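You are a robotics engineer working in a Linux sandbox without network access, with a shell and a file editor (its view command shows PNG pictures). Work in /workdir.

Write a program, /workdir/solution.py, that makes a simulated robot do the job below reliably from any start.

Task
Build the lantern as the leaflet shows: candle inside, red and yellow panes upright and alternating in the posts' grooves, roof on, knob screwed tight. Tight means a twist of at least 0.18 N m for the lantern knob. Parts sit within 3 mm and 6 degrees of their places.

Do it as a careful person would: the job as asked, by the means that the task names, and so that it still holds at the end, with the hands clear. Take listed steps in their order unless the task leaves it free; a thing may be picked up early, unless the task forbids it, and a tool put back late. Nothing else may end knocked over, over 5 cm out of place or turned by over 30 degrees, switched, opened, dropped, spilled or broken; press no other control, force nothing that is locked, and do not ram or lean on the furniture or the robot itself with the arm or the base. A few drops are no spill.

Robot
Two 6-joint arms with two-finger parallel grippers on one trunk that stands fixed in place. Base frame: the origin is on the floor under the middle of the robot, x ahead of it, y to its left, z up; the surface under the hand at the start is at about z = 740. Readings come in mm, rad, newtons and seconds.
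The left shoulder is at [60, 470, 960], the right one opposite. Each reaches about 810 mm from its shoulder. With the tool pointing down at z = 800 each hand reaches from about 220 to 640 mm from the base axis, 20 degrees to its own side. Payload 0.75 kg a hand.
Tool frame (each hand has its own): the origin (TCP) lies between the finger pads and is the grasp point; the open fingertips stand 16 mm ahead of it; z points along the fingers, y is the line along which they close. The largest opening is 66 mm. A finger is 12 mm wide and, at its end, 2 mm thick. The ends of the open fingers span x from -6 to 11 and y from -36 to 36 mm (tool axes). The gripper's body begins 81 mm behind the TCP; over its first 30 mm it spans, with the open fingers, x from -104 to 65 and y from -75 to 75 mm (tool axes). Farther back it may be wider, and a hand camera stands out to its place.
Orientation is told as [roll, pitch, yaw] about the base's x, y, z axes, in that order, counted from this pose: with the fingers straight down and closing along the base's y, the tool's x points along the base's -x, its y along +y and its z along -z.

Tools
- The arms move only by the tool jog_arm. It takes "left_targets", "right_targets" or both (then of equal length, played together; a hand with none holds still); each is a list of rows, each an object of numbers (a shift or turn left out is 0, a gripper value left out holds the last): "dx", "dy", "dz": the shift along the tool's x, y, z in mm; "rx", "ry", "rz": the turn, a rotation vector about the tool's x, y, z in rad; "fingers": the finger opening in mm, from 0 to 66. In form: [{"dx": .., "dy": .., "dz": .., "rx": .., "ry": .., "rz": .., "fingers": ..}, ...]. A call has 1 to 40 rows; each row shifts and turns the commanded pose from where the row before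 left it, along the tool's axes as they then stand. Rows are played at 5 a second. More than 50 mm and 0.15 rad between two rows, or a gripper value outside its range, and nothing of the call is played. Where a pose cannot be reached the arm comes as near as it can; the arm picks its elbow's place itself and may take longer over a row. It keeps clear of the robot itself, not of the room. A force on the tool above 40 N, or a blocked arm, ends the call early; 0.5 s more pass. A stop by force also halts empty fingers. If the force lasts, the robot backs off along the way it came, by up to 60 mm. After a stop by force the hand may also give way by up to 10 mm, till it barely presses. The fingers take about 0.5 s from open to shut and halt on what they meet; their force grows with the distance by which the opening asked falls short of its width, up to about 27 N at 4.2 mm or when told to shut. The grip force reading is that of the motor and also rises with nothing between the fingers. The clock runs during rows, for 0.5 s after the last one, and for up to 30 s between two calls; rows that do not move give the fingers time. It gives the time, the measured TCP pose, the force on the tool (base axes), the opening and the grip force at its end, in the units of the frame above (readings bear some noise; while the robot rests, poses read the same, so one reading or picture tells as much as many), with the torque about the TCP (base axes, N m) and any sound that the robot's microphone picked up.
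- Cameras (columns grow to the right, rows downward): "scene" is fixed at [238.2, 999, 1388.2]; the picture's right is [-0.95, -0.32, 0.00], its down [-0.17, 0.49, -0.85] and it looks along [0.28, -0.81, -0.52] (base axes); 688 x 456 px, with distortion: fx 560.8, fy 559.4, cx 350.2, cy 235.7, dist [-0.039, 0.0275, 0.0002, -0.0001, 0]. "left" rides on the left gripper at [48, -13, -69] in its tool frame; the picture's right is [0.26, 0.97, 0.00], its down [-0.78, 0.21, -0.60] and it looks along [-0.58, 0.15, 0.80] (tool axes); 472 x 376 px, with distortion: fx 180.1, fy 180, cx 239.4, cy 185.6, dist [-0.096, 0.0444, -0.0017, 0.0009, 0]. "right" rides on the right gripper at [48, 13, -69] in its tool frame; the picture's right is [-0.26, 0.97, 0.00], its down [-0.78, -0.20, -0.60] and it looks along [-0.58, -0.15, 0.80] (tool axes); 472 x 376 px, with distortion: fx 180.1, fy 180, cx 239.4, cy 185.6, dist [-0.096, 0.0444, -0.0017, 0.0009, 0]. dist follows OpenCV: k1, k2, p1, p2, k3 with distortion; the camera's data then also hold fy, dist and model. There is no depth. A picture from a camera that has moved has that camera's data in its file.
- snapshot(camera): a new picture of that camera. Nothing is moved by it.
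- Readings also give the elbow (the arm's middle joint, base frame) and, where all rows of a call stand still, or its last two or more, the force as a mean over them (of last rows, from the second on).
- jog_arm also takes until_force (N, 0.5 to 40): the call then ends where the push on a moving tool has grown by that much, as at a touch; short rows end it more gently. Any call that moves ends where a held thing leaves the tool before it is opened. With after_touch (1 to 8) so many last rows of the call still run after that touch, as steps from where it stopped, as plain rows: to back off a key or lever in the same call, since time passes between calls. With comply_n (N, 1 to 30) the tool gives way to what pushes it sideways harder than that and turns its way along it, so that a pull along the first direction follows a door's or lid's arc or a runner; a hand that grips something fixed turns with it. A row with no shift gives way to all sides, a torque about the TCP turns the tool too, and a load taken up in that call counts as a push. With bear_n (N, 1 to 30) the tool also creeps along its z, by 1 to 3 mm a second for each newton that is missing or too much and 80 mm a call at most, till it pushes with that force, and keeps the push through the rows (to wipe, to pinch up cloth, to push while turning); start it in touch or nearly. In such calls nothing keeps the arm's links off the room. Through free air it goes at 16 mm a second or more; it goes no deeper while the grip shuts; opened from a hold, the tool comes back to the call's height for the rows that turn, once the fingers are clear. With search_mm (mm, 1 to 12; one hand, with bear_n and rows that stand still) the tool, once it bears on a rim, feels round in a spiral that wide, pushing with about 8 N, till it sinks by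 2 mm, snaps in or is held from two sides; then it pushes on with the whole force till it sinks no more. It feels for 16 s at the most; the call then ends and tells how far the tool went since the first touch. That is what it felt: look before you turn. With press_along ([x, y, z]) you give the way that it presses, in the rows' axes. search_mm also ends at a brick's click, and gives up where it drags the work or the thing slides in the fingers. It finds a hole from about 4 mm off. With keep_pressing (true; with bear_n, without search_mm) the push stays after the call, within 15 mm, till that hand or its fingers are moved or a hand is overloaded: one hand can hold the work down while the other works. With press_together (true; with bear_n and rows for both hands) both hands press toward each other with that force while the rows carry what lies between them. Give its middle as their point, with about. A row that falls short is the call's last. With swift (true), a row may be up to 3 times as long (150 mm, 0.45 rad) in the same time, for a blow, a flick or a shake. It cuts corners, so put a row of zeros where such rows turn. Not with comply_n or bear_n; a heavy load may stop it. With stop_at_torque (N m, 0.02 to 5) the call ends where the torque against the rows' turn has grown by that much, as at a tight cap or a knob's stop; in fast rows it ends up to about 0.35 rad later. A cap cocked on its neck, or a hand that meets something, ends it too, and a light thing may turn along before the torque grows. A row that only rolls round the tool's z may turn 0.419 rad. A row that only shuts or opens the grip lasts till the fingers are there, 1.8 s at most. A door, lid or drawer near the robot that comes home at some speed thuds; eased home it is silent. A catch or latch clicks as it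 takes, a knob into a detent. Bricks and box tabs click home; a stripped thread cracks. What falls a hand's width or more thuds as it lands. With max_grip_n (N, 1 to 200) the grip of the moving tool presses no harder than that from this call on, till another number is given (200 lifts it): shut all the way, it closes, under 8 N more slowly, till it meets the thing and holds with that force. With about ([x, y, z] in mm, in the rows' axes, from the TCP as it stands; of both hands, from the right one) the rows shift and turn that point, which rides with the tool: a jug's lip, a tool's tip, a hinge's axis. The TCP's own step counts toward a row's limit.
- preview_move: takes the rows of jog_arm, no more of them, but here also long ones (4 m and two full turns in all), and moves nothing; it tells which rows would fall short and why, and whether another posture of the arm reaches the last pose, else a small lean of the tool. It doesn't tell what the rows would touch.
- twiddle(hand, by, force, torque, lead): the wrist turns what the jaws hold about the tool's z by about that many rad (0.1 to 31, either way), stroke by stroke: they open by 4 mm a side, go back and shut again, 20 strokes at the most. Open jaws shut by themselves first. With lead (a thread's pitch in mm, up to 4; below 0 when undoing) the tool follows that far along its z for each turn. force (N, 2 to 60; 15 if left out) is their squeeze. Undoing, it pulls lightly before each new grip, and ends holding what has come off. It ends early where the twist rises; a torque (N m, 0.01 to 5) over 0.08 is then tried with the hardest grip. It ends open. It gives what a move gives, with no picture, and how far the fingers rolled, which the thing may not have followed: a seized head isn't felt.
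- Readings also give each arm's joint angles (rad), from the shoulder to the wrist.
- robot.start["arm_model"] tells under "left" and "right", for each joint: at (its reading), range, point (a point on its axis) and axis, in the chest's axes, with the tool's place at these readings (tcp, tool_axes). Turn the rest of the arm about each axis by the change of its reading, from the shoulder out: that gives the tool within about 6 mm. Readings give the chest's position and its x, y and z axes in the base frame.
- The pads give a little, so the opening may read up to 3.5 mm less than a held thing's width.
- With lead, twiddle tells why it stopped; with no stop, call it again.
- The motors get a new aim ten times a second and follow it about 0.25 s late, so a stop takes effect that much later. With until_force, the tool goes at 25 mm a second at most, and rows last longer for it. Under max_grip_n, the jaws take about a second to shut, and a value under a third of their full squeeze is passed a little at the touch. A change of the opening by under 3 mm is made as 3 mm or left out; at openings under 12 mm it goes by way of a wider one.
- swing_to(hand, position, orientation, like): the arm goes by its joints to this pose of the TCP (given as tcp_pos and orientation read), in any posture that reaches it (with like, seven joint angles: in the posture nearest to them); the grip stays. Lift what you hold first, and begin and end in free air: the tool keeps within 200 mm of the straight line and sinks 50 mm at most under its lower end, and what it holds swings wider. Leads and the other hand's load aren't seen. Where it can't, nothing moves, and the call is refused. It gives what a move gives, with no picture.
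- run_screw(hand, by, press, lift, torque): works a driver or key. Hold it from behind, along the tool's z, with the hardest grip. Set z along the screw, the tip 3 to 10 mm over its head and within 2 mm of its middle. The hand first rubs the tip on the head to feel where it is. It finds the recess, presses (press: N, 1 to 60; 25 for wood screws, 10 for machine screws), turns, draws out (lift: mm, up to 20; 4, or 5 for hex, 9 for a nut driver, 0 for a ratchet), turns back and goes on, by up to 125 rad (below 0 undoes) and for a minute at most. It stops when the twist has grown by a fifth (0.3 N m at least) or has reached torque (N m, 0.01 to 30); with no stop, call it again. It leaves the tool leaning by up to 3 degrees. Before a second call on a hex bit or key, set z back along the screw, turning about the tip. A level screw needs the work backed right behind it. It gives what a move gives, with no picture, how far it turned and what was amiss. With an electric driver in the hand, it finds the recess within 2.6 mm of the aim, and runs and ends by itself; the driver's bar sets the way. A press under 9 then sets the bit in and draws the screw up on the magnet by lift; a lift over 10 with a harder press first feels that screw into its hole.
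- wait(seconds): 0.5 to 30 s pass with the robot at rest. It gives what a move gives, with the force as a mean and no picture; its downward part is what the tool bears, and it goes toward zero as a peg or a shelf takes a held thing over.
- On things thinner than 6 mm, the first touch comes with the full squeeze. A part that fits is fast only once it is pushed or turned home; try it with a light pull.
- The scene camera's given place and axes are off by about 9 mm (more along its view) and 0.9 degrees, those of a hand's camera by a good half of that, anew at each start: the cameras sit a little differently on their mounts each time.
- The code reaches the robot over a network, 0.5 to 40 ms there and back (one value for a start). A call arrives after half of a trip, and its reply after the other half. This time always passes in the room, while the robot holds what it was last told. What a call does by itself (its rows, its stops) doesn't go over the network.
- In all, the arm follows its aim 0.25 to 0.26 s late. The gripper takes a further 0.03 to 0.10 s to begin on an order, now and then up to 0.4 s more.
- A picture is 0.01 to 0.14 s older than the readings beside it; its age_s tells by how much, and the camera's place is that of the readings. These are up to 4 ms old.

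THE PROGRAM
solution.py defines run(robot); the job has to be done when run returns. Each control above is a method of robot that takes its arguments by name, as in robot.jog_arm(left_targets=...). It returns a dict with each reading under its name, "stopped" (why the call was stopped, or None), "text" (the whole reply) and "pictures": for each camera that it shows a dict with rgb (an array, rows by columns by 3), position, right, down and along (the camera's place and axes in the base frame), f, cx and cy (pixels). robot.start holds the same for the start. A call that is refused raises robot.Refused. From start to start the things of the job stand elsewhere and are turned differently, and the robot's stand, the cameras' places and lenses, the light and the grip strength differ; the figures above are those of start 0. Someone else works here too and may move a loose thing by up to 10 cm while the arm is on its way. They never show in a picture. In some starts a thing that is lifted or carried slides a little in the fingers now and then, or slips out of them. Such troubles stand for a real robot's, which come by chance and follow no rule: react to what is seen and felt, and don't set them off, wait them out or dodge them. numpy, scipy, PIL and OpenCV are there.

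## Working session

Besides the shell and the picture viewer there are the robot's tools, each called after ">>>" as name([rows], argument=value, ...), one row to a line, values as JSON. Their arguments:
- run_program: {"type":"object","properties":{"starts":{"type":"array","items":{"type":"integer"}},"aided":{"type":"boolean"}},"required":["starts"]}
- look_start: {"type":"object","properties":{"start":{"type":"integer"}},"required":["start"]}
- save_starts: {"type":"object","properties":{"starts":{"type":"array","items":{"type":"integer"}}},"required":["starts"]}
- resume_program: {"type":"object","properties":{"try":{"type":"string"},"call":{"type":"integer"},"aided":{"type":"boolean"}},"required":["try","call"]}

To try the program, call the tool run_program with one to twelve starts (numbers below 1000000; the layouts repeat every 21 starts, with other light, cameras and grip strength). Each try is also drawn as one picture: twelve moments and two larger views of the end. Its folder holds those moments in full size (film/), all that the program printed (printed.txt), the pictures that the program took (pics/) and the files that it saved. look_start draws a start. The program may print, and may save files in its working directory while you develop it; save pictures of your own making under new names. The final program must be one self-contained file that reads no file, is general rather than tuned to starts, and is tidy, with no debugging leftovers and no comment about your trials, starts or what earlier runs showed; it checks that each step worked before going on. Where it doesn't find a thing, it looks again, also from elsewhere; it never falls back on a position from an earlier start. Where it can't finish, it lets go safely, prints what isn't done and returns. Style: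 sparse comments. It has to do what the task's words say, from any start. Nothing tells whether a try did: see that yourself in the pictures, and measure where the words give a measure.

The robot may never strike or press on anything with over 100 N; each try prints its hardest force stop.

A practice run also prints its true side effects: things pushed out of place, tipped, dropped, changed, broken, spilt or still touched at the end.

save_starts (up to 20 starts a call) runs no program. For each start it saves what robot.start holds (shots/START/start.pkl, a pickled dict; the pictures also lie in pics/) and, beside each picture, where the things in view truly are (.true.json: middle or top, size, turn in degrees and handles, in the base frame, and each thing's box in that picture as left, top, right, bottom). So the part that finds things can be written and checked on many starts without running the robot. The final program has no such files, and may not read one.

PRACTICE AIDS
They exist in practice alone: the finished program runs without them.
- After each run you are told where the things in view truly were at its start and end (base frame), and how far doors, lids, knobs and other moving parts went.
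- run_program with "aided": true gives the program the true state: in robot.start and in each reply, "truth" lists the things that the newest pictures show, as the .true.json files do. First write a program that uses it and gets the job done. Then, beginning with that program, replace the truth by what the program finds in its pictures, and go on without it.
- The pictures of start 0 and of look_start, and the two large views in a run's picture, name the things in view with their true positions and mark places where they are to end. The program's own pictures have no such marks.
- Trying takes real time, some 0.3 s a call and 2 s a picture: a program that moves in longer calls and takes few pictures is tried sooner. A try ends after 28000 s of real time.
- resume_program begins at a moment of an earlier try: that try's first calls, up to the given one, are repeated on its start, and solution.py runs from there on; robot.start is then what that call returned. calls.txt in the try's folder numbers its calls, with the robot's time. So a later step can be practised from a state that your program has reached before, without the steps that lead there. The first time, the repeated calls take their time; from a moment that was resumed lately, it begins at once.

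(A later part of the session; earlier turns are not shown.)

```bash
cd /workdir; cat src/g_skills.py src/i_job.py
```

```text
# ---------------------------------------------------------------- taking and placing

class Hold:
    """A way to pinch a thing: the tool's pose in the thing's frame, and the widths that go with it."""

    def __init__(self, point, heading, tilt, width, opening, cost=0.0):
        self.pose = leaning(point, heading, np.radians(tilt)) @ tf(-PINCH)
        self.tilt, self.width, self.opening, self.cost = tilt, width, opening, cost


class Plan:
    """A hold, turned by one of the thing's symmetries, and where it takes the thing."""

    def __init__(self, cost, arm, body, hold, spin, target, index):
        self.cost, self.arm, self.body, self.hold, self.index = cost, arm, body, hold, index
        self.spin = turn(rz(spin))
        self.pose, self.target = self.spin @ hold.pose, target @ inv(self.spin)


def cheapest(plans):
    return min((plan for plan in plans if plan), key=lambda plan: plan.cost, default=None)


def round_holds(height, width, opening, tilts, headings=(0,)):
    return [Hold((0, 0, height), heading, tilt, width, opening, cost)
            for tilt, cost in tilts.items() for heading in headings]


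BASE_HOLDS = round_holds(ROD_TOP - 26, 6, 36, {-45: 0, -60: .3, -30: .3, -75: 1, 45: 2, 60: 2.5, 75: 3}, circle(3) / 6)
ROOF_HOLDS = round_holds(47, 34, 56, {0: 0, -15: .4, 15: .4, -30: 1, 30: 1, -42: 2, 42: 2}, circle(3) / 6)
CANDLE_HOLDS = round_holds(55, 32, 54, {-60: 0, 60: .3, 72: .6})
CANDLE_TOP_HOLDS = round_holds(55, 32, 54, {0: 0, -25: 0, 25: 0, -45: .2, 45: .2})
KNOB_TOP_HOLDS = round_holds(11, 28, 48, {0: 0})
KNOB_UPRIGHT_HOLDS = round_holds(12, 28, 48, {0: 0, -20: .2, 20: .2, -36: .6, 42: .6})
KNOB_RAISING_HOLDS = round_holds(11.5, 28, 44, {49: 0, -39: .5})
KNOB_LYING_HOLDS = [Hold((0, 0, 10), np.pi * (tilt < 0), tilt, 28, 42, abs(abs(tilt) - 90) / 60)
                    for tilt in (90, -90, 70, -70, 110, -110, 52, -45, 135, -128)]
POST_HOLDS = [Hold((0, 0, POST_TOP - 18), np.pi / 2 + k * SIXTH, tilt, 18, 32, (tilt / 25) ** 2 + (k % 3 > 0))
              for k in range(6) for tilt in (0, -15, 15, -30, 30)]
PANE_EDGE_HOLDS = [Hold((-19, 0, height), 0, tilt, 3, 22, cost)
                   for tilt, height, cost in ((78, 72, 0), (70, 70, .5), (85, 78, .5), (62, 64, 1), (55, 60, 2))]
PANE_TOP_HOLDS = [Hold((3, 0, PANE_HEIGHT - 16), heading, tilt, 3, 20, cost) for heading, tilt, cost in (
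    (0, 0, 0), (0, -12, 0), (0, -25, .6), (0, -38, 1.5), (np.pi, 22, .6), (np.pi, 35, 1.2))]
FLIP = turn(rz(np.pi))


def post_seat(k):
    return turn(rz(k * SIXTH)) @ tf((POST_RING, 0, DECK))


def pane_seat(k):
    return turn(rz((k + .5) * SIXTH)) @ tf((POST_RING * np.cos(SIXTH / 2), 0, DECK), rz(np.pi / 2))


class Hands(Cell):
    def cost_to_take(self, space, G, hold):
        return (hold.cost + 6 * abs(G[2, 1])
                + space.cost([G @ lift(-50), G @ lift(-22), G, lift(25) @ G], hold.opening))

    def cost_to_place(self, space, G, hold, entry):
        return space.cost([lift(entry + 20) @ G, lift(entry / 2) @ G, G, G @ lift(-35)], hold.width + 12)

    def choose(self, arm, body, holds, spins, targets, entry=10):
        """The easiest plan to bring the body to one of the (cost, pose) targets, or None."""
        before = Space(self, arm, alone=True)
        after = Space(self, arm, [b for b in self.bodies if body in (b, b.root())], alone=True)
        picks = [min((self.cost_to_take(before, body.pose() @ turn(rz(spin)) @ hold.pose, hold), k, spin)
                     for spin in circle(spins)) for k, hold in enumerate(holds)]
        best, bound = None, np.inf
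        order = np.argsort([cost for cost, _ in targets], kind='stable')
        for first, k, spin in sorted(picks):
            for i in order:
                cost, T = targets[i]
                if first + cost >= bound - .2:
                    break
                total = first + cost + self.cost_to_place(after, T @ holds[k].pose, holds[k], entry)
                if total < bound:
                    best, bound = Plan(total, arm, body, holds[k], spin, T, i), total
        return best

    def take(self, plan):
        arm, body, hold = plan.arm, plan.body, plan.hold
        print('take', arm.name, body.name, f'cost {plan.cost:.1f} tilt {hold.tilt} to', plan.target[:3, 3].round())  #dev

        def back(distance):
            return body.pose() @ plan.pose @ lift(-distance)

        self.go(arm, back(50), hold.opening)
        self.sight(arm, body)
        self.move(arm, back(24))
        self.sight(arm, body)
        self.move(arm, back(0), 9)
        arm.settle(back(0), PINCH, 1.2)
        st(arm, 'at ' + body.name, back(0))  #dev
        arm.grip(0)
        st(arm, 'shut', back(0))  #dev
        if not hold.width - 4.5 < arm.opening < hold.width + 3:
            raise Trouble(f'the fingers did not close on the {body.name}')
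        off = inv(plan.pose @ tf(PINCH)) @ inv(body.pose()) @ arm.pose() @ tf(PINCH)
        off = tf(off[:3, 3] * [1, 0, 1], ry(rv(off[:3, :3])[1]))
        body.put(arm, inv(plan.pose @ tf(PINCH) @ off @ tf(-PINCH)))
        self.doubt(body)

    def let_go(self, arm, holder=None, seat=None, sigma=SEATED, back=35):
        body = self.held(arm)
        if holder is None:
            body.put(None, body.pose() if seat is None else seat)
            self.doubt(body, 2)
        else:
            body.put(holder, seat, sigma)
        arm.grip(min(arm.opening + 14, 66))
        self.move(arm, arm.pose() @ lift(-back), 12)

    def set_down(self, arm, T, level=False):
        body = self.held(arm)
        self.go(arm, lift(30) @ T @ inv(body.local()), level=level)
        self.sight(arm, body)
        self.move(arm, lift(-1) @ T @ inv(body.local()), 5, learn=False)
        self.let_go(arm, None, T)

    def insert(self, arm, seat, entry, tip=(0, 0, 0), level=False, shifts=((0, 0),)):
        """Lowers the held part into its seat in the base; it begins to engage at the height entry."""
        body = self.held(arm)

        def tool(height, shift=(0, 0)):
            return self.base.pose() @ seat @ tf((*shift, height)) @ inv(body.local())

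        def height():
            return (inv(self.base.pose() @ seat) @ body.pose())[2, 3]

        self.go(arm, tool(entry + 20), level=level)
        for shift in shifts:
            self.sight(arm, body, self.base)
            self.move(arm, tool(entry + 5, shift), 6)
            self.sight(arm, body, self.base)
            arm.settle(tool(entry + 3, shift), apply(body.local(), tip), .8, 4, 1.5)
            sp(self, body, seat, tip, f'over {shift}')  #dev
            self.move(arm, tool(entry - 7, shift), 2.5, learn=False)
            sp(self, body, seat, tip, 'tried')  #dev
            if height() < entry - 4:
                break
            self.move(arm, tool(entry + 8, shift), 6, learn=False)
        else:
            raise Trouble(f'the {body.name} does not go in')
        self.move(arm, tool(-4), 9, learn=False)
        sp(self, body, seat, tip, 'home')  #dev
        if height() > 2.5:
            raise Trouble(f'the {body.name} sticks')

    def meeting(self, pane, edge, top):
        """Where in the air both hands hold the pane most easily."""
        spaces = [Space(self, arm, [pane], alone=True) for arm in self.arms]
        options = []
        for x, y, heading in grid((340, 400), (-120, -40, 40, 120), np.radians((50, 70, 90, 110, 130))):
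            T = flat(x, y, heading, 935)
            cost = sum(space.cost([T @ hold.pose @ lift(-50), T @ hold.pose], hold.opening)
                       for space, hold in zip(spaces, (top, edge)))
            options.append((cost + abs(x - 400) / 200 + abs(y - 60) / 400, T))
        return min(options, key=lambda option: option[0])


@lru_cache(None)
def hands_clear(edge, top):
    A, B = (np.c_[apply(hold.pose, HAND_BALLS[:, :3]), HAND_BALLS[:, 3]] for hold in (edge, top))
    return (cdist(A[:, :3], B[:, :3]) - A[:, 3:] - B[:, 3]).min() > 20
# ---------------------------------------------------------------- the job

ROOF_SEAT = DECK + POST_TOP - 8
KNOB_SEAT = ROOF_SEAT + ROOF_HEIGHT


def lying_knob(x, y, yaw):
    return flat(x, y, yaw, TABLE_Z + 14) @ turn(ry(np.pi / 2)) @ lift(-20)


class Job(Hands):
    site = None

    def reach(self, arm, xy):
        return norm(np.asarray(xy)[..., :2] - arm.shoulder[:2])

    def use(self, arm):
        self.park(self.other(arm))

    def shift(self, plan):
        if plan is None:
            raise Trouble('a part is out of reach')
        level = plan.body is self.base
        self.use(plan.arm)
        self.take(plan)
        self.move(plan.arm, lift(38 if level else 25) @ plan.arm.pose(), 8, learn=False)
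        self.set_down(plan.arm, plan.target, level)

    # Where things go on the table

    def site_cost(self, T):
        """How hard the left arm finds the work on a base that stands at T."""
        def posture(pose, hold, entry):
            return hold.cost + max(strain(self.left.joints_for(lift(h) @ pose @ hold.pose)) for h in (0, entry + 25))

        panes = [min(posture(T @ pane_seat(k) @ flip, hold, POST_TOP)
                     for flip in (np.eye(4), FLIP) for hold in PANE_TOP_HOLDS) for k in range(6)]
        return max(panes) + np.mean(panes)

    def sites(self):
        """Free places for the base within easy reach of the left arm, as (cost, pose)."""
        (x0, y0), (x1, y1) = self.span
        S = grid(np.arange(x0 + 52, x1 - 100, 12), np.arange(y0 + 100, y1 + 60, 12), circle(6) / 6)
        S = S[(self.reach(self.left, S) < 545) & (self.reach(self.left, S) > 300)]
        corners = ring(100, 6)
        rim = np.linspace(corners, np.roll(corners, 1, 0), 5, endpoint=False).reshape(-1, 2) @ [1, 1j]
        rims = (S[:, :2] @ [1, 1j])[:, None] + rim * np.exp(1j * S[:, 2:])
        small = [b for b in (self.candle, self.knob) if b.holder is None]
        room = self.floor_gaps(np.stack([rims.real, rims.imag], -1), [self.base, *small]).min(1)
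        room = np.minimum(room, self.floor_gaps(S[:, :2], [self.base, *small]))
        cost = ((np.maximum(40 - room, 0) / 16) ** 2 + norm(S[:, :2] - self.base.pose()[:2, 3]) / 250
                + np.maximum(x0 + 80 - S[:, 0], 0) / 30 + np.maximum(S[:, 1] + 60 - y1, 0) / 60
                + sum(2.5 * (norm(S[:, :2] - b.middle()[:2]) < 135) for b in small))
        guess = np.where(room > 11, cost + (np.maximum(self.reach(self.left, S) - 450, 0) / 35) ** 2, np.inf)
        best = [k for k in np.argsort(guess)[:60] if guess[k] < np.inf]
        return [(cost[k] + self.site_cost(flat(*S[k])), flat(*S[k])) for k in best]

    def spots(self, body, arm, goal):
        """Free places that the arm can serve, better the more room they have and the nearer the goal arm is."""
        (x0, y0), (x1, y1) = self.span
        size = 100 if body is self.base else 22
        S = grid(np.arange(x0 + size * .6 + 15, x1 - size, 30), np.arange(y0 + size, y1 - size, 30))
        room = self.floor_gaps(S, [body]) - size
        if self.site is not None and body is not self.base:
            room = np.minimum(room, norm(S - self.site[:2, 3]) - 100 - size)
        cost = ((np.maximum((40 if body is self.base else 100) - room, 0) / 45) ** 2
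                + np.maximum(self.reach(goal, S) - 500, 0) / 45 + np.maximum(self.reach(arm, S) - 620, 0) / 60
                + np.maximum(380 - self.reach(goal, S), 0) / 45 + norm(S - body.middle()[:2]) / 600)
        cost[(room < 20) | (self.reach(arm, S) > 750)] = np.inf
        chosen = []
        for k in np.argsort(cost):
            if cost[k] < np.inf and len(chosen) < 12 and all(norm(S[k] - xy) > 50 for _, xy in chosen):
                chosen.append((cost[k], S[k]))
        return chosen

    def relay(self, body, holds, spins, rest=flat, goal=None, arms=None, yaws=12):
        return cheapest(self.choose(arm, body, holds, spins, [
            (cost, rest(*xy, yaw)) for cost, xy in self.spots(body, arm, goal or self.left) for yaw in circle(yaws)])
            for arm in arms or self.arms)

    def knob_stands(self):
        return self.knob.pose()[2, 2] > .9

    def knob_relay(self):
        """One step towards an upright knob near the left arm."""
        if self.knob_stands():
            return self.relay(self.knob, KNOB_UPRIGHT_HOLDS, 24)
        raising = self.relay(self.knob, KNOB_RAISING_HOLDS, 24)
        if raising and raising.cost < 8:
            return raising
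        turning = []
        for arm in self.arms:
            space, targets = Space(self, arm, [self.knob], alone=True), []
            for cost, xy in self.spots(self.knob, arm, arm):
                for yaw in circle(12):
                    T, hold = lying_knob(*xy, yaw), KNOB_RAISING_HOLDS[0]
                    targets.append((cost + self.cost_to_take(space, T @ hold.pose, hold), T))
            turning.append(self.choose(arm, self.knob, KNOB_LYING_HOLDS, 24, targets))
        return cheapest([raising, *turning])

    def candle_relay(self):
        return self.relay(self.candle, CANDLE_TOP_HOLDS + CANDLE_HOLDS, 24)

    # The steps

    def place_base(self):
        sites = [site for site in self.sites() if site[0] < np.inf]
        if not sites:
            raise Trouble('there is no room for the base within reach')
        cost, self.site = min(sites, key=lambda site: site[0])
        print('site', self.site[:2, 3], f'cost {cost:.1f} now {self.site_cost(self.base.pose()):.1f}')  #dev
        for body, relay in ((self.candle, self.candle_relay), (self.knob, self.knob_relay)):
            if body.holder is None and norm(body.middle()[:2] - self.site[:2, 3]) < 135:
                return self.shift(relay())
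        plan = self.choose(self.left, self.base, BASE_HOLDS, 6, [(0, self.site @ turn(rz(a))) for a in circle(6)])
        self.shift(plan or self.relay(self.base, BASE_HOLDS, 6, arms=[self.right], yaws=6))

    def mount_candle(self):
        seats = [(0, self.base.pose() @ lift(DECK) @ turn(rz(a))) for a in circle(24)]
        plan = cheapest(self.choose(arm, self.candle, CANDLE_HOLDS, 24, seats, ROD_TOP - DECK) for arm in self.arms)
        if plan is None or plan.cost > 9:
            return self.shift(self.candle_relay())
        self.fit(plan, ROD_TOP - DECK)

    def fit(self, plan, entry, tip=(0, 0, 0), level=False):
        if plan is None:
            raise Trouble('a part is out of reach')
        seat = inv(self.base.pose()) @ plan.target
        self.use(plan.arm)
        self.take(plan)
        self.move(plan.arm, lift(25) @ plan.arm.pose(), 8, learn=False)
        self.insert(plan.arm, seat, entry, tip, level)
        self.let_go(plan.arm, self.base, seat)

    def free_seats(self, parts, seat):
        taken = [p.seat[:3, 3] for p in parts if p.holder is self.base]
        return [k for k in range(6) if all(norm(seat(k)[:3, 3] - p) > 20 for p in taken)]

    def mount_post(self):
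        far = min(self.free_seats(self.posts, post_seat),
                  key=lambda k: -self.reach(self.left, (self.base.pose() @ post_seat(k))[:3, 3]))
        target = [(0, self.base.pose() @ post_seat(far))]
        self.fit(cheapest(self.choose(self.left, post, POST_HOLDS, 1, target, TENON)
                          for post in self.posts if post.holder is not self.base), TENON, (0, 0, -TENON))

    def mount_pane(self):
        free, options = self.free_seats(self.panes, pane_seat), []
        right, left = Space(self, self.right, alone=True), Space(self, self.left, alone=True)
        seats = [(self.cost_to_place(left, self.base.pose() @ pane_seat(k) @ flip @ top.pose, top, POST_TOP) + top.cost,
                  k, pane_seat(k) @ flip, top) for k in free for flip in (np.eye(4), FLIP) for top in PANE_TOP_HOLDS]
        for pane in self.panes:
            for spin, edge in [(s, e) for s in (0, np.pi) for e in PANE_EDGE_HOLDS if pane.holder is not self.base]:
                cost = self.cost_to_take(right, pane.pose() @ turn(rz(spin)) @ edge.pose, edge)
                options += [(cost + more, pane, spin, edge, seat, top) for more, k, seat, top in seats
                            if cost + more < np.inf and (pane.shape is PANES['red']) == (k % 2 == 0)
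                            and hands_clear(edge, top)]
        if not options:
            raise Trouble('no pane is within reach')
        cost, pane, spin, edge, seat, top = min(options, key=lambda option: option[0])
        meeting = self.meeting(pane, edge, top)[1]
        giving, taking = Plan(cost, self.right, pane, edge, spin, meeting, 0), Plan(cost, self.left, pane, top, spin, seat, 0)
        self.take(giving)
        self.move(self.right, lift(25) @ self.right.pose(), 8, learn=False)
        self.go(self.right, giving.target @ inv(pane.local()))
        self.take(taking)
        self.right.grip(24)
        self.move(self.right, self.right.pose() @ lift(-55), 15)
        self.insert(self.left, taking.target, POST_TOP)
        self.let_go(self.left, self.base, taking.target)

    def mount_roof(self):
        seats = [(0, self.base.pose() @ lift(ROOF_SEAT) @ turn(rz(a))) for a in circle(6)]
        self.fit(self.choose(self.left, self.roof, ROOF_HOLDS, 6, seats, 60), ROD_TOP - ROOF_SEAT - 25, level=True)

    def mount_knob(self):
        seats = [(0, self.base.pose() @ lift(KNOB_SEAT) @ turn(rz(a))) for a in circle(12)]
        plan = self.choose(self.left, self.knob, KNOB_TOP_HOLDS, 12, seats) if self.knob_stands() else None
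        if plan is None or plan.cost > 6:
            return self.shift(self.knob_relay())
        self.fit(plan, ROD_TOP - KNOB_SEAT)

    def next_step(self):
        def loose(parts):
            return any(part.holder is not self.base for part in parts)

        if self.site_cost(self.base.pose()) > (3 if self.site is None else 9):
            return self.place_base
        for parts, step in (([self.candle], self.mount_candle), (self.posts, self.mount_post),
                            (self.panes, self.mount_pane), ([self.roof], self.mount_roof), ([self.knob], self.mount_knob)):
            if loose(parts):
                return step
        return None
```

View /workdir/start0/pics/000_scene.png

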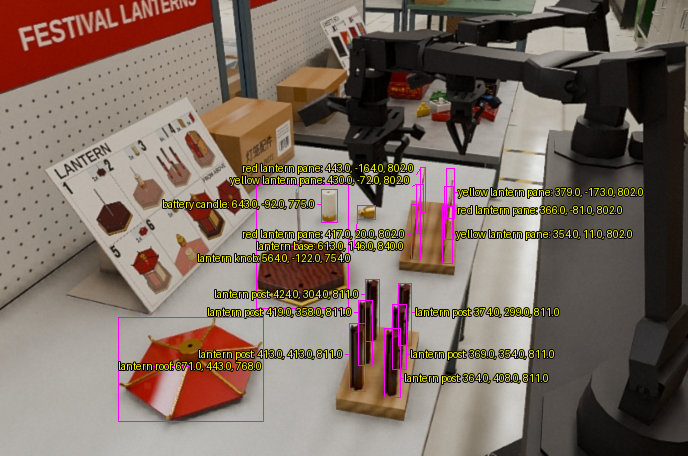

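```bash
cd /workdir; cat dev/dbg.py dev/mock.py dev/dr.py dev/lay.py dev/build.py dev/mont.py; cat solution.py
```

```text
import pickle, time, os
import lantern as LN
from lantern import *
np.set_printoptions(precision=2,suppress=True,linewidth=200)
def draw(view,s=2,tint=True):
    im=cv2.resize(view.rgb[...,::-1],None,fx=s,fy=s,interpolation=cv2.INTER_CUBIC)
    if tint:
        m=cv2.resize((~view.free).astype('uint8'),None,fx=s,fy=s); im[cv2.morphologyEx(m,cv2.MORPH_GRADIENT,np.ones((2,2)))>0]=(255,120,0)
    for b,E in getattr(view,'outlines',{}).items():
        uv=getattr(E,'final',E.uv); miss=np.abs(((uv-E.found)*E.normal).sum(1))
        for u,w,m in zip(uv,E.weight,miss):
            x,y=np.round((u+.5)*s-.5).astype(int); im[max(y,0):y+(2 if s>2 else 1),max(x,0):x+(2 if s>2 else 1)]=(0,255,0) if w>0 and m<1 else (255,0,255)
    return im
class Rec:
    """records all calls"""
    def __init__(s,robot): s.robot=robot; s.log=[('start',{},robot.start)]; s.start=robot.start; s.Refused=robot.Refused; s.truth=robot.start.get('truth'); s.n=0
    def __getattr__(s,n):
        def f(**k):
            r=getattr(s.robot,n)(**k); s.n+=1; s.log.append((n,k,r))
            if r.get('truth'): s.truth=r['truth']
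            if r.get('stopped'): print('   STOP',s.n,n,r['stopped'])
            return r
        return f
    def save(s): pickle.dump(s.log,open('log.pkl','wb'))
    def true(s,name): return [(t['centre'],t['yaw'],t['tilt']) for t in s.truth if name in t['name']]
def hook(rec,quiet=False):
    os.makedirs('ov',exist_ok=True); ab=LN.absorb
    def absorb(belief,view,camera,bodies,backdrop):
        bodies=list(bodies); ab(belief,view,camera,bodies,backdrop)
        for b,E in view.outlines.items(): E.final=view.project(apply(b.pose(),E.X))
        if bodies and 'finger' in bodies[0].name: return
        cv2.imwrite(f'ov/{rec.n:04d}_{camera.name}.jpg',draw(view,3),[1,88])
        if not quiet: print(f'  [{rec.n} {camera.name}]',' '.join(f"{b.name.replace(' ','')}:{b.fit:.2f}/{b.points}" for b in bodies if b.points))
    LN.absorb=absorb
def from_truth(c,T,s=10):
    def one(n): return [t for t in T if n in t['name']]
    sg=[s,s,0,0,0,s/100]
    for b,n in ((c.base,'base'),(c.roof,'roof'),(c.candle,'candle')):
        t=one(n)[0]; b.put(None,flat(*t['centre'][:2],np.radians(t['yaw'])),sg if n!='candle' else [s,s,0,0,0,0])
    t=one('knob')[0]; c.knob.put(None,flat(*t['centre'][:2],np.radians(t['yaw']),754)@turn(ry(np.pi/2))@lift(-20),[0,s,s,.2,0,0])
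    ts=one('post'); c.post_rack.put(None,flat(*np.mean([t['centre'][:2] for t in ts],0),np.radians(ts[0]['yaw'])),sg)
    for k,p in enumerate(c.posts): p.put(c.post_rack,tf((25*(1-2*(k//3)),55*(k%3-1),22.)),[.2,.2,0,.005,.005,.02])
    ts=one('pane'); c.pane_rack.put(None,flat(*np.mean([t['centre'][:2] for t in ts],0),np.radians(ts[0]['yaw']))@tf((0,2.8,0)),sg)
    for k,p in enumerate(c.panes): p.put(c.pane_rack,tf((93*(k%3-1),32*(2*(k//3)-1),8.),rx(.052)),[.4,.3,0,.01,.002,.005])
    X=np.vstack([apply(b.pose(),b.shape.corners) for b in c.bodies])[:,:2]; c.span=np.array([X.min(0),X.max(0)])
def ckpt(c,rec,name,extra=None):
    rb=c.robot; c.robot=None
    for a in c.arms: a.robot=None
    pickle.dump((c,extra),open(f'ck_{name}.pkl','wb')); c.robot=rb
    for a in c.arms: a.robot=rb
    print(f'CKPT {name} call {rec.n}')
def restore(rec,path):
    c,extra=pickle.load(open(path,'rb')); c.robot=rec
    for a in c.arms: a.robot=rec
    return c,extra
def st(a,tag='',goal=None):
    r=a.reply; T=a.pose(); n=a.name
    e='' if goal is None else (inv(goal)@T)[:3,3].round(1)
    print(f"{tag:12s} t={r['time']:.0f} p={T[:3,3].round(1)} err={e} F={r[n+'_wrist_force']} w={a.opening} g={a.squeeze}")
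def sp(c,body,seat,tip,tag):
    D=inv(c.base.pose()@seat)@body.pose(); a=body.holder; r=a.reply
    print(f"   {tag:14s} t={r['time']:.0f} tip={(apply(D,tip)-tip).round(1)} rot={(rv(D[:3,:3])*57.3).round(1)} F={r[a.name+'_wrist_force']} w={a.opening} inhand={(c.belief[body.name]*[1,1,1,57,57,57]).round(1)} fit={body.fit:.2f}/{body.points}")
LN.st=st; LN.sp=sp
def near(rec,c,body):
    n=body.name.split()[0]; m=body.middle(); L=sorted(rec.true(n),key=lambda t:norm(t[0]-m)); print('   TRUE',body.name,L[:1],'est',m.round(1),round(np.degrees(yaw_of(body.pose()))))
def calibrate(c):
    big=[c.base,c.roof,c.post_rack,c.pane_rack]
    for a,R in ((c.left,c.post_rack),(c.right,c.pane_rack)):
        p=R.pose()[:3,3]; d=p[:2]-a.shoulder[:2]; h=np.arctan2(d[1],d[0]); p=np.r_[a.shoulder[:2]+unit(d)*min(norm(d),430),1020]
        for i,(dh,t) in enumerate(((0,0),(-1.3*a.side,0),(-2.2*a.side,-.5),(1.2*a.side,-.3))):
            c.go(a,leaning(p,h+dh,t),40); c.look(a,big if i<2 else None,fingers=True)
        park(c,a)
def park(c,a): c.go(a,leaning((330,a.side*500,1050),0,0))
import os; os.environ['OMP_NUM_THREADS']=os.environ['OPENBLAS_NUM_THREADS']='1'
from dbg import *; import lay,sys,io,contextlib,traceback
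class Fake:
    Refused=Exception
    def __init__(s,st): s.start=st
rows=[0]
def follow(a,path,fingers=None,**k):
    a.q=np.array(path[-1]); rows[0]+=len(path)+3
    if fingers is not None: a.opening=fingers
def grip(a,o,force=200): a.opening=o if o else a.want; rows[0]+=6
Arm.follow=follow; Arm.grip=grip; Arm.settle=lambda *a,**k:True
LN.st=LN.sp=lambda *a:None
tk=Job.take
def take(c,p,*a,**k): p.arm.want=p.hold.width; return tk(c,p,*a,**k)
Job.take=take; Job.look=lambda *a,**k:None
def one(s,jit=0):
    c=Job(Fake(pickle.load(open(f'/workdir/shots/{s}/start.pkl','rb')))); from_truth(c,lay.things(s)); rows[0]=0
    for a in c.arms: a.q=a.joints_for(leaning((330,a.side*520,1050),0,0))
    out=io.StringIO(); t0=time.time(); res='ok'
    with contextlib.redirect_stdout(out):
        try:
            for n in range(30):
                step=c.next_step()
                if step is None: break
                step()
            else: res='LOOP'
        except Trouble as e: res=f'FAIL {step.__name__} {e} @'+'/'.join(f'{f.name}' for f in traceback.extract_tb(e.__traceback__)[2:])
    L=out.getvalue().splitlines()
    def short(l):
        w=l.split()
        if w[0]=='site': return l
        if w[0]!='take': return l
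        i=w.index('cost'); big=w[2] in('post','pane')
        return '' if big and float(w[i+1])<3.5 else f"{w[1][0]}:{w[2]} {w[i+1]}/{w[i+3]}"+('' if big else '>'+''.join(w[i+5:]).replace('.',',').strip('[],'))
    print(s,res,f'cpu{time.time()-t0:.0f} move{rows[0]/5:.0f}s |',' '.join(filter(None,map(short,L))),flush=True)
if __name__=='__main__':
    from multiprocessing import Pool
    S=[int(a) for a in sys.argv[1:]] or range(20)
    with Pool(2) as p: p.map(one,S,1)
from mock import *
import collections
src=open('lantern.py').read()
rt=Space.route
def trace(self, stations, opening, ends):
    last=self.arm.q
    for n,(a,b) in enumerate(zip(stations,stations[1:])):
        for sh in np.linspace(0,1,25):
            T=station_pose(a+sh*(b-a)); q=self.arm.joints_for(T)
            if q is None: why[f'{n}/{len(stations)-1} ik {self.arm.unchain(T)}'[:4]+' ik '+str(None if self.arm.unchain(T) is None else np.flatnonzero((self.arm.unchain(T)<LOW)|(self.arm.unchain(T)>HIGH)))]+=1; return
            if q[4]<.15: why[f'{n}/{len(stations)-1} sing']+=1; return
            B=self.arm.balls(q,T,opening,self.load); g=self.gaps(B); gone=[norm(B[:,:3]-e[:,:3]).max() for e,_ in ends]
            if g.min()<min(14,*[r-1.5+.15*f for (_,r),f in zip(ends,gone)]): why[f'{n}/{len(stations)-1} hit ball{g.argmin()}']+=1; return
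    why['end']+=1
def route(self,goal,opening,level=False):
    global why
    try: return rt(self,goal,opening,level)
    except Trouble:
        why=collections.Counter(); t=Space.trace; Space.trace=trace
        try: rt(self,goal,opening,level)
        except Trouble: pass
        Space.trace=t; print(self.arm.q,self.arm.joints_for(goal),station(self.arm.pose()),station(goal),why.most_common(5),file=sys.stderr); raise
Space.route=route
for s in sys.argv[1:]: one(int(s))
import json,glob,pickle,numpy as np,cv2
def things(s):
    L=[]
    for f in sorted(glob.glob(f'/workdir/shots/{s}/pics/*.true.json'),reverse=True):
        j=json.load(open(f)); j=j if isinstance(j,list) else j.get('things',j)
        for t in j:
            if not any(u['name']==t['name'] and np.allclose(u['centre'],t['centre'],atol=2) for u in L): L.append(t)
    return L
if __name__=='__main__':
    from mont import mont
    ims=[]
    for s in range(20):
        L=things(s); k=.25; im=np.full((200,380,3),255,np.uint8)
        P=lambda p:(int(190-p[1]*k),int(215-p[0]*k))
        for y in (470,-470):
            for r in (490,600): cv2.circle(im,P((60,y)),int(r*k),(200,200,200),1)
        cv2.line(im,P((290,800)),P((290,-800)),(200,200,200))
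        for t in L:
            n=t['name']; c=t['centre']; a=np.radians(t['yaw']); d=np.array([np.cos(a),np.sin(a)])
            if 'base' in n: cv2.circle(im,P(c),int(100*k),(0,0,120),2)
            elif 'roof' in n: cv2.circle(im,P(c),int(110*k),(0,0,255),1)
            elif 'candle' in n: cv2.circle(im,P(c),int(17*k),(255,0,0),-1)
            elif 'knob' in n: cv2.arrowedLine(im,P(c[:2]-30*d),P(c[:2]+30*d),(0,140,0),1,tipLength=.4)
        for n,(l,w) in (('post',(100,170)),('pane',(270,110))):
            ts=[t for t in L if n in t['name']]
            if len(ts)!=6: print(s,n,len(ts))
            c=np.mean([t['centre'][:2] for t in ts],0); a=np.radians(ts[0]['yaw']); R=np.array([[np.cos(a),-np.sin(a)],[np.sin(a),np.cos(a)]])
            cv2.polylines(im,[np.array([P(c+R@[i*l/2,j*w/2]) for i,j in ((1,1),(1,-1),(-1,-1),(-1,1))])],True,(0,120,200),1)
        ims.append(im)
    mont(ims,'/workdir/tmp/m.png',4,1,list(range(20)))
import glob,re,sys
def build(final=False):
    s='\n\n'.join(open(f).read() for f in sorted(glob.glob('/workdir/src/*.py')))
    if final: s=''.join(l for l in s.splitlines(True) if not l.rstrip().endswith('#dev'))
    return s
if __name__=='__main__':
    open('/workdir/dev/lantern.py','w').write(build())
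    if 'final' in sys.argv: open('/workdir/solution.py','w').write(build(True))
import sys,cv2,numpy as np
def mont(ims,out,cols=3,s=1.0,labels=None):
    L=[cv2.resize(a,None,fx=s,fy=s,interpolation=cv2.INTER_CUBIC) if s!=1 else a.copy() for a in ims]
    H=max(a.shape[0] for a in L); W=max(a.shape[1] for a in L)
    rows=(len(L)+cols-1)//cols; M=np.zeros((rows*H,cols*W,3),np.uint8)
    for i,a in enumerate(L):
        if labels: cv2.putText(a,str(labels[i]),(3,14),0,.5,(0,255,0),1)
        M[i//cols*H:i//cols*H+a.shape[0],i%cols*W:i%cols*W+a.shape[1]]=a
    cv2.imwrite(out,M)
if __name__=='__main__':
    cols=int(sys.argv[1]); s=float(sys.argv[2]); fs=sys.argv[3:]
    mont([cv2.imread(f) for f in fs],'/workdir/tmp/m.png',cols,s,[f.split('/')[-1] for f in fs])
import sys; sys.path.insert(0,'/workdir/dev')
from dbg import *
def run(robot):
    rec=Rec(robot); hook(rec,True)
    try: go(rec)
    finally: rec.save()
def go(rec):
    c=Hands(rec); from_truth(c,rec.truth); a=c.left
    calibrate(c)
    B=lambda:c.base.pose()
    seats=[lift(DECK)@turn(rz(h)) for h in circle(24)]
    _,hold,i=c.choose(a,c.candle,CANDLE_HOLDS,[(0,B()@s) for s in seats],ROD_TOP-DECK)
    c.take(a,c.candle,hold); c.move(a,lift(25)@a.pose()); ckpt(c,rec,'candle',(seats[i],))
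    try: c.insert(a,seats[i],ROD_TOP-DECK,shifts=[(4,0),(3,0),(2,0),(1,0),(0,0),(-1,0),(0,1.5),(0,-1.5)])
    finally: near(rec,c,c.candle)
    c.let_go(a,c.base,seats[i]); near(rec,c,c.candle); c.look(a)
    for n in range(6):
        free=[k for k in range(6) if not any(p.holder is c.base and np.allclose(p.seat,post_seat(k)) for p in c.posts)]
        post=c.posts[n]
        _,hold,i=c.choose(a,post,POST_HOLDS,[(0,B()@post_seat(k)) for k in free],TENON)
        c.take(a,post,hold); c.move(a,lift(25)@a.pose(),8)
        sh=[[(4,0),(3,0),(2,0),(1,0)],[(0,4),(0,3),(0,2),(0,1)],[(-3,0),(-2,0),(-1,0)],[(0,-3),(0,-2),(0,-1)],[],[]][n]
        c.insert(a,post_seat(free[i]),TENON,(0,0,-TENON),shifts=sh+[(0,0),(-1,0),(0,1.5),(0,-1.5),(1,0)])
        c.let_go(a,c.base,post_seat(free[i])); c.look(a); near(rec,c,post)
    ckpt(c,rec,'posts')
```

```bash
cd /workdir/dev; python3 lay.py 2>&1 | head -50
```

```text
(no output)
```

View /workdir/tmp/m.png

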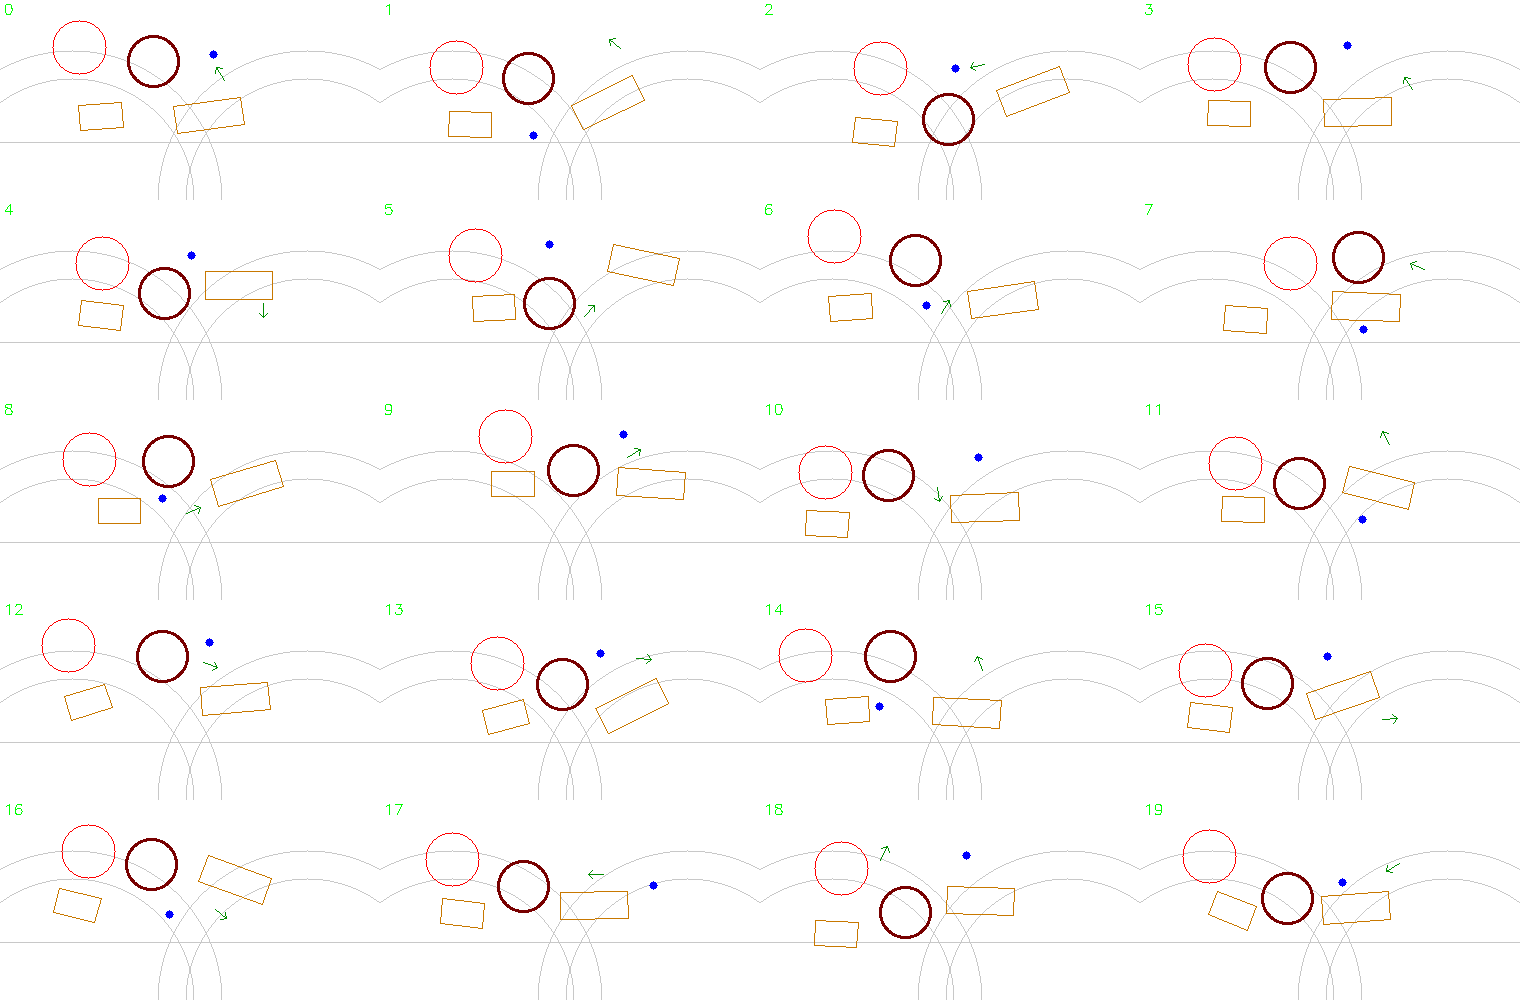

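```bash
cd /workdir/dev; python3 build.py; time python3 mock.py 2>&1 | cut -c1-330
```

```text
1 FAIL mount_candle the left arm finds no free way @fit/take/take/go/route cpu3 move19s | site [451.36 187.36] cost 0.9 now inf l:base 0.6/-45>451,187,740 l:candle 1.2/-60>451,187,769
0 FAIL mount_candle the left arm finds no free way @shift/use/park/go/route cpu5 move30s | site [475.67 566.45] cost 3.2 now inf l:base 0.5/-45>476,566,740
2 FAIL place_base the left arm finds no free way @shift/set_down/go/route cpu5 move15s | site [349.46  77.5 ] cost 1.2 now inf l:base 0.6/-45>349,77,740
4 FAIL mount_candle a part is out of reach @shift cpu1 move18s | site [415.46 128.4 ] cost 1.5 now inf l:base 0.7/-45>415,128,740
3 LOOP cpu6 move485s | site [441.63 182.38] cost 1.1 now inf l:base 0.6/-45>442,182,740 r:candle 8.3/-45>562,-46,740 r:candle 6.2/25>562,-46,740 r:candle 6.2/25>562,-46,740 r:candle 6.2/25>562,-46,740 r:candle 6.2/25>562,-46,740 r:candle 6.2/25>562,-46,740 r:candle 6.2/25>562,-46,740 r:candle 6.2/25>562,-46,740 r:candle 6.2/25>5
5 ok cpu5 move582s | site [440.03 514.67] cost 3.3 now inf l:base 0.5/-45>440,515,740 l:candle 2.9/-60>440,515,769 l:roof 0.6/15>440,515,873 r:knob 1.4/49>380,65,740 l:knob 0.1/0>440,515,929
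7 FAIL place_base a part is out of reach @shift cpu1 move0s | site [376.43 121.29] cost 3.2 now inf
6 FAIL place_base the left arm finds no free way @shift/set_down/go/route cpu8 move14s | site [475.09 612.12] cost 3.9 now inf l:base 0.6/-45>475,612,740
8 FAIL mount_pane no pane is within reach @ cpu4 move269s | site [418.9  496.54] cost 3.8 now inf l:base 0.6/-45>419,497,740 l:candle 1.3/-60>419,497,769
9 FAIL place_base the left arm finds no free way @shift/set_down/go/route cpu4 move14s | site [539.5  418.03] cost 6.2 now inf l:base 0.9/-45>540,418,740
10 FAIL mount_candle the left arm finds no free way @fit/take/take/go/route cpu6 move69s | site [469.19 279.66] cost 0.5 now 3.8 l:base 0.5/-45>469,280,740 r:candle 2.0/45>337,106,740 l:candle 1.3/-60>469,280,769
12 FAIL place_base the left arm finds no free way @shift/set_down/go/route cpu6 move14s | site [454.24 187.36] cost 1.6 now inf l:base 0.7/-45>454,187,740
11 FAIL mount_pane the right arm finds no free way @go/route cpu9 move231s | site [441.2 132.6] cost 2.4 now inf l:base 0.6/-45>441,133,740 l:candle 1.8/60>441,133,769
14 FAIL place_base the left arm finds no free way @shift/set_down/go/route cpu5 move12s | site [425.8  627.56] cost 2.5 now inf l:base 0.5/-45>426,628,740
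13 FAIL mount_pane the right arm finds no free way @go/route cpu6 move238s | site [408.27  54.36] cost 4.7 now inf l:base 0.7/-45>408,54,740 r:candle 1.9/60>408,54,769 l:post 4.1/-15
16 FAIL place_base the left arm finds no free way @shift/set_down/go/route cpu6 move14s | site [456.82 215.95] cost 1.0 now inf l:base 0.6/-45>457,216,740
15 FAIL mount_pane the right arm finds no free way @go/route cpu8 move294s | site [454.25 246.68] cost 0.5 now 3.5 l:base 0.5/-45>454,247,740 l:candle 4.4/45>358,121,740 l:candle 1.3/-60>454,247,769
18 FAIL mount_pane the left arm finds no free way @take/take/go/route cpu3 move262s | r:candle 3.2/60>411,180,769
19 LOOP cpu4 move396s | r:candle 7.5/25>577,-104,740 r:candle 6.8/25>577,-104,740 r:candle 6.8/25>577,-104,740 r:candle 6.8/25>577,-104,740 r:candle 6.8/25>577,-104,740 r:candle 6.8/25>577,-104,740 r:candle 6.8/25>577,-104,740 r:candle 6.8/25>577,-104,740 r:candle 6.8/25>577,-104,740 r:candle 6.8/25>577,-104,740 r:candle 6.8/25>
17 LOOP cpu11 move448s | site [435.29 205.2 ] cost 0.6 now inf l:base 0.5/-45>435,205,740 r:candle 8.6/0>375,-329,740 r:candle 8.3/0>375,-329,740 r:candle 8.3/0>375,-329,740 r:candle 8.3/0>375,-329,740 r:candle 8.3/0>375,-329,740 r:candle 8.3/0>375,-329,740 r:candle 8.3/0>375,-329,740 r:candle 8.3/0>375,-329,740 r:candle 8.3/0>3
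real	0m54.586s
user	1m45.464s
sys	0m0.232s
```

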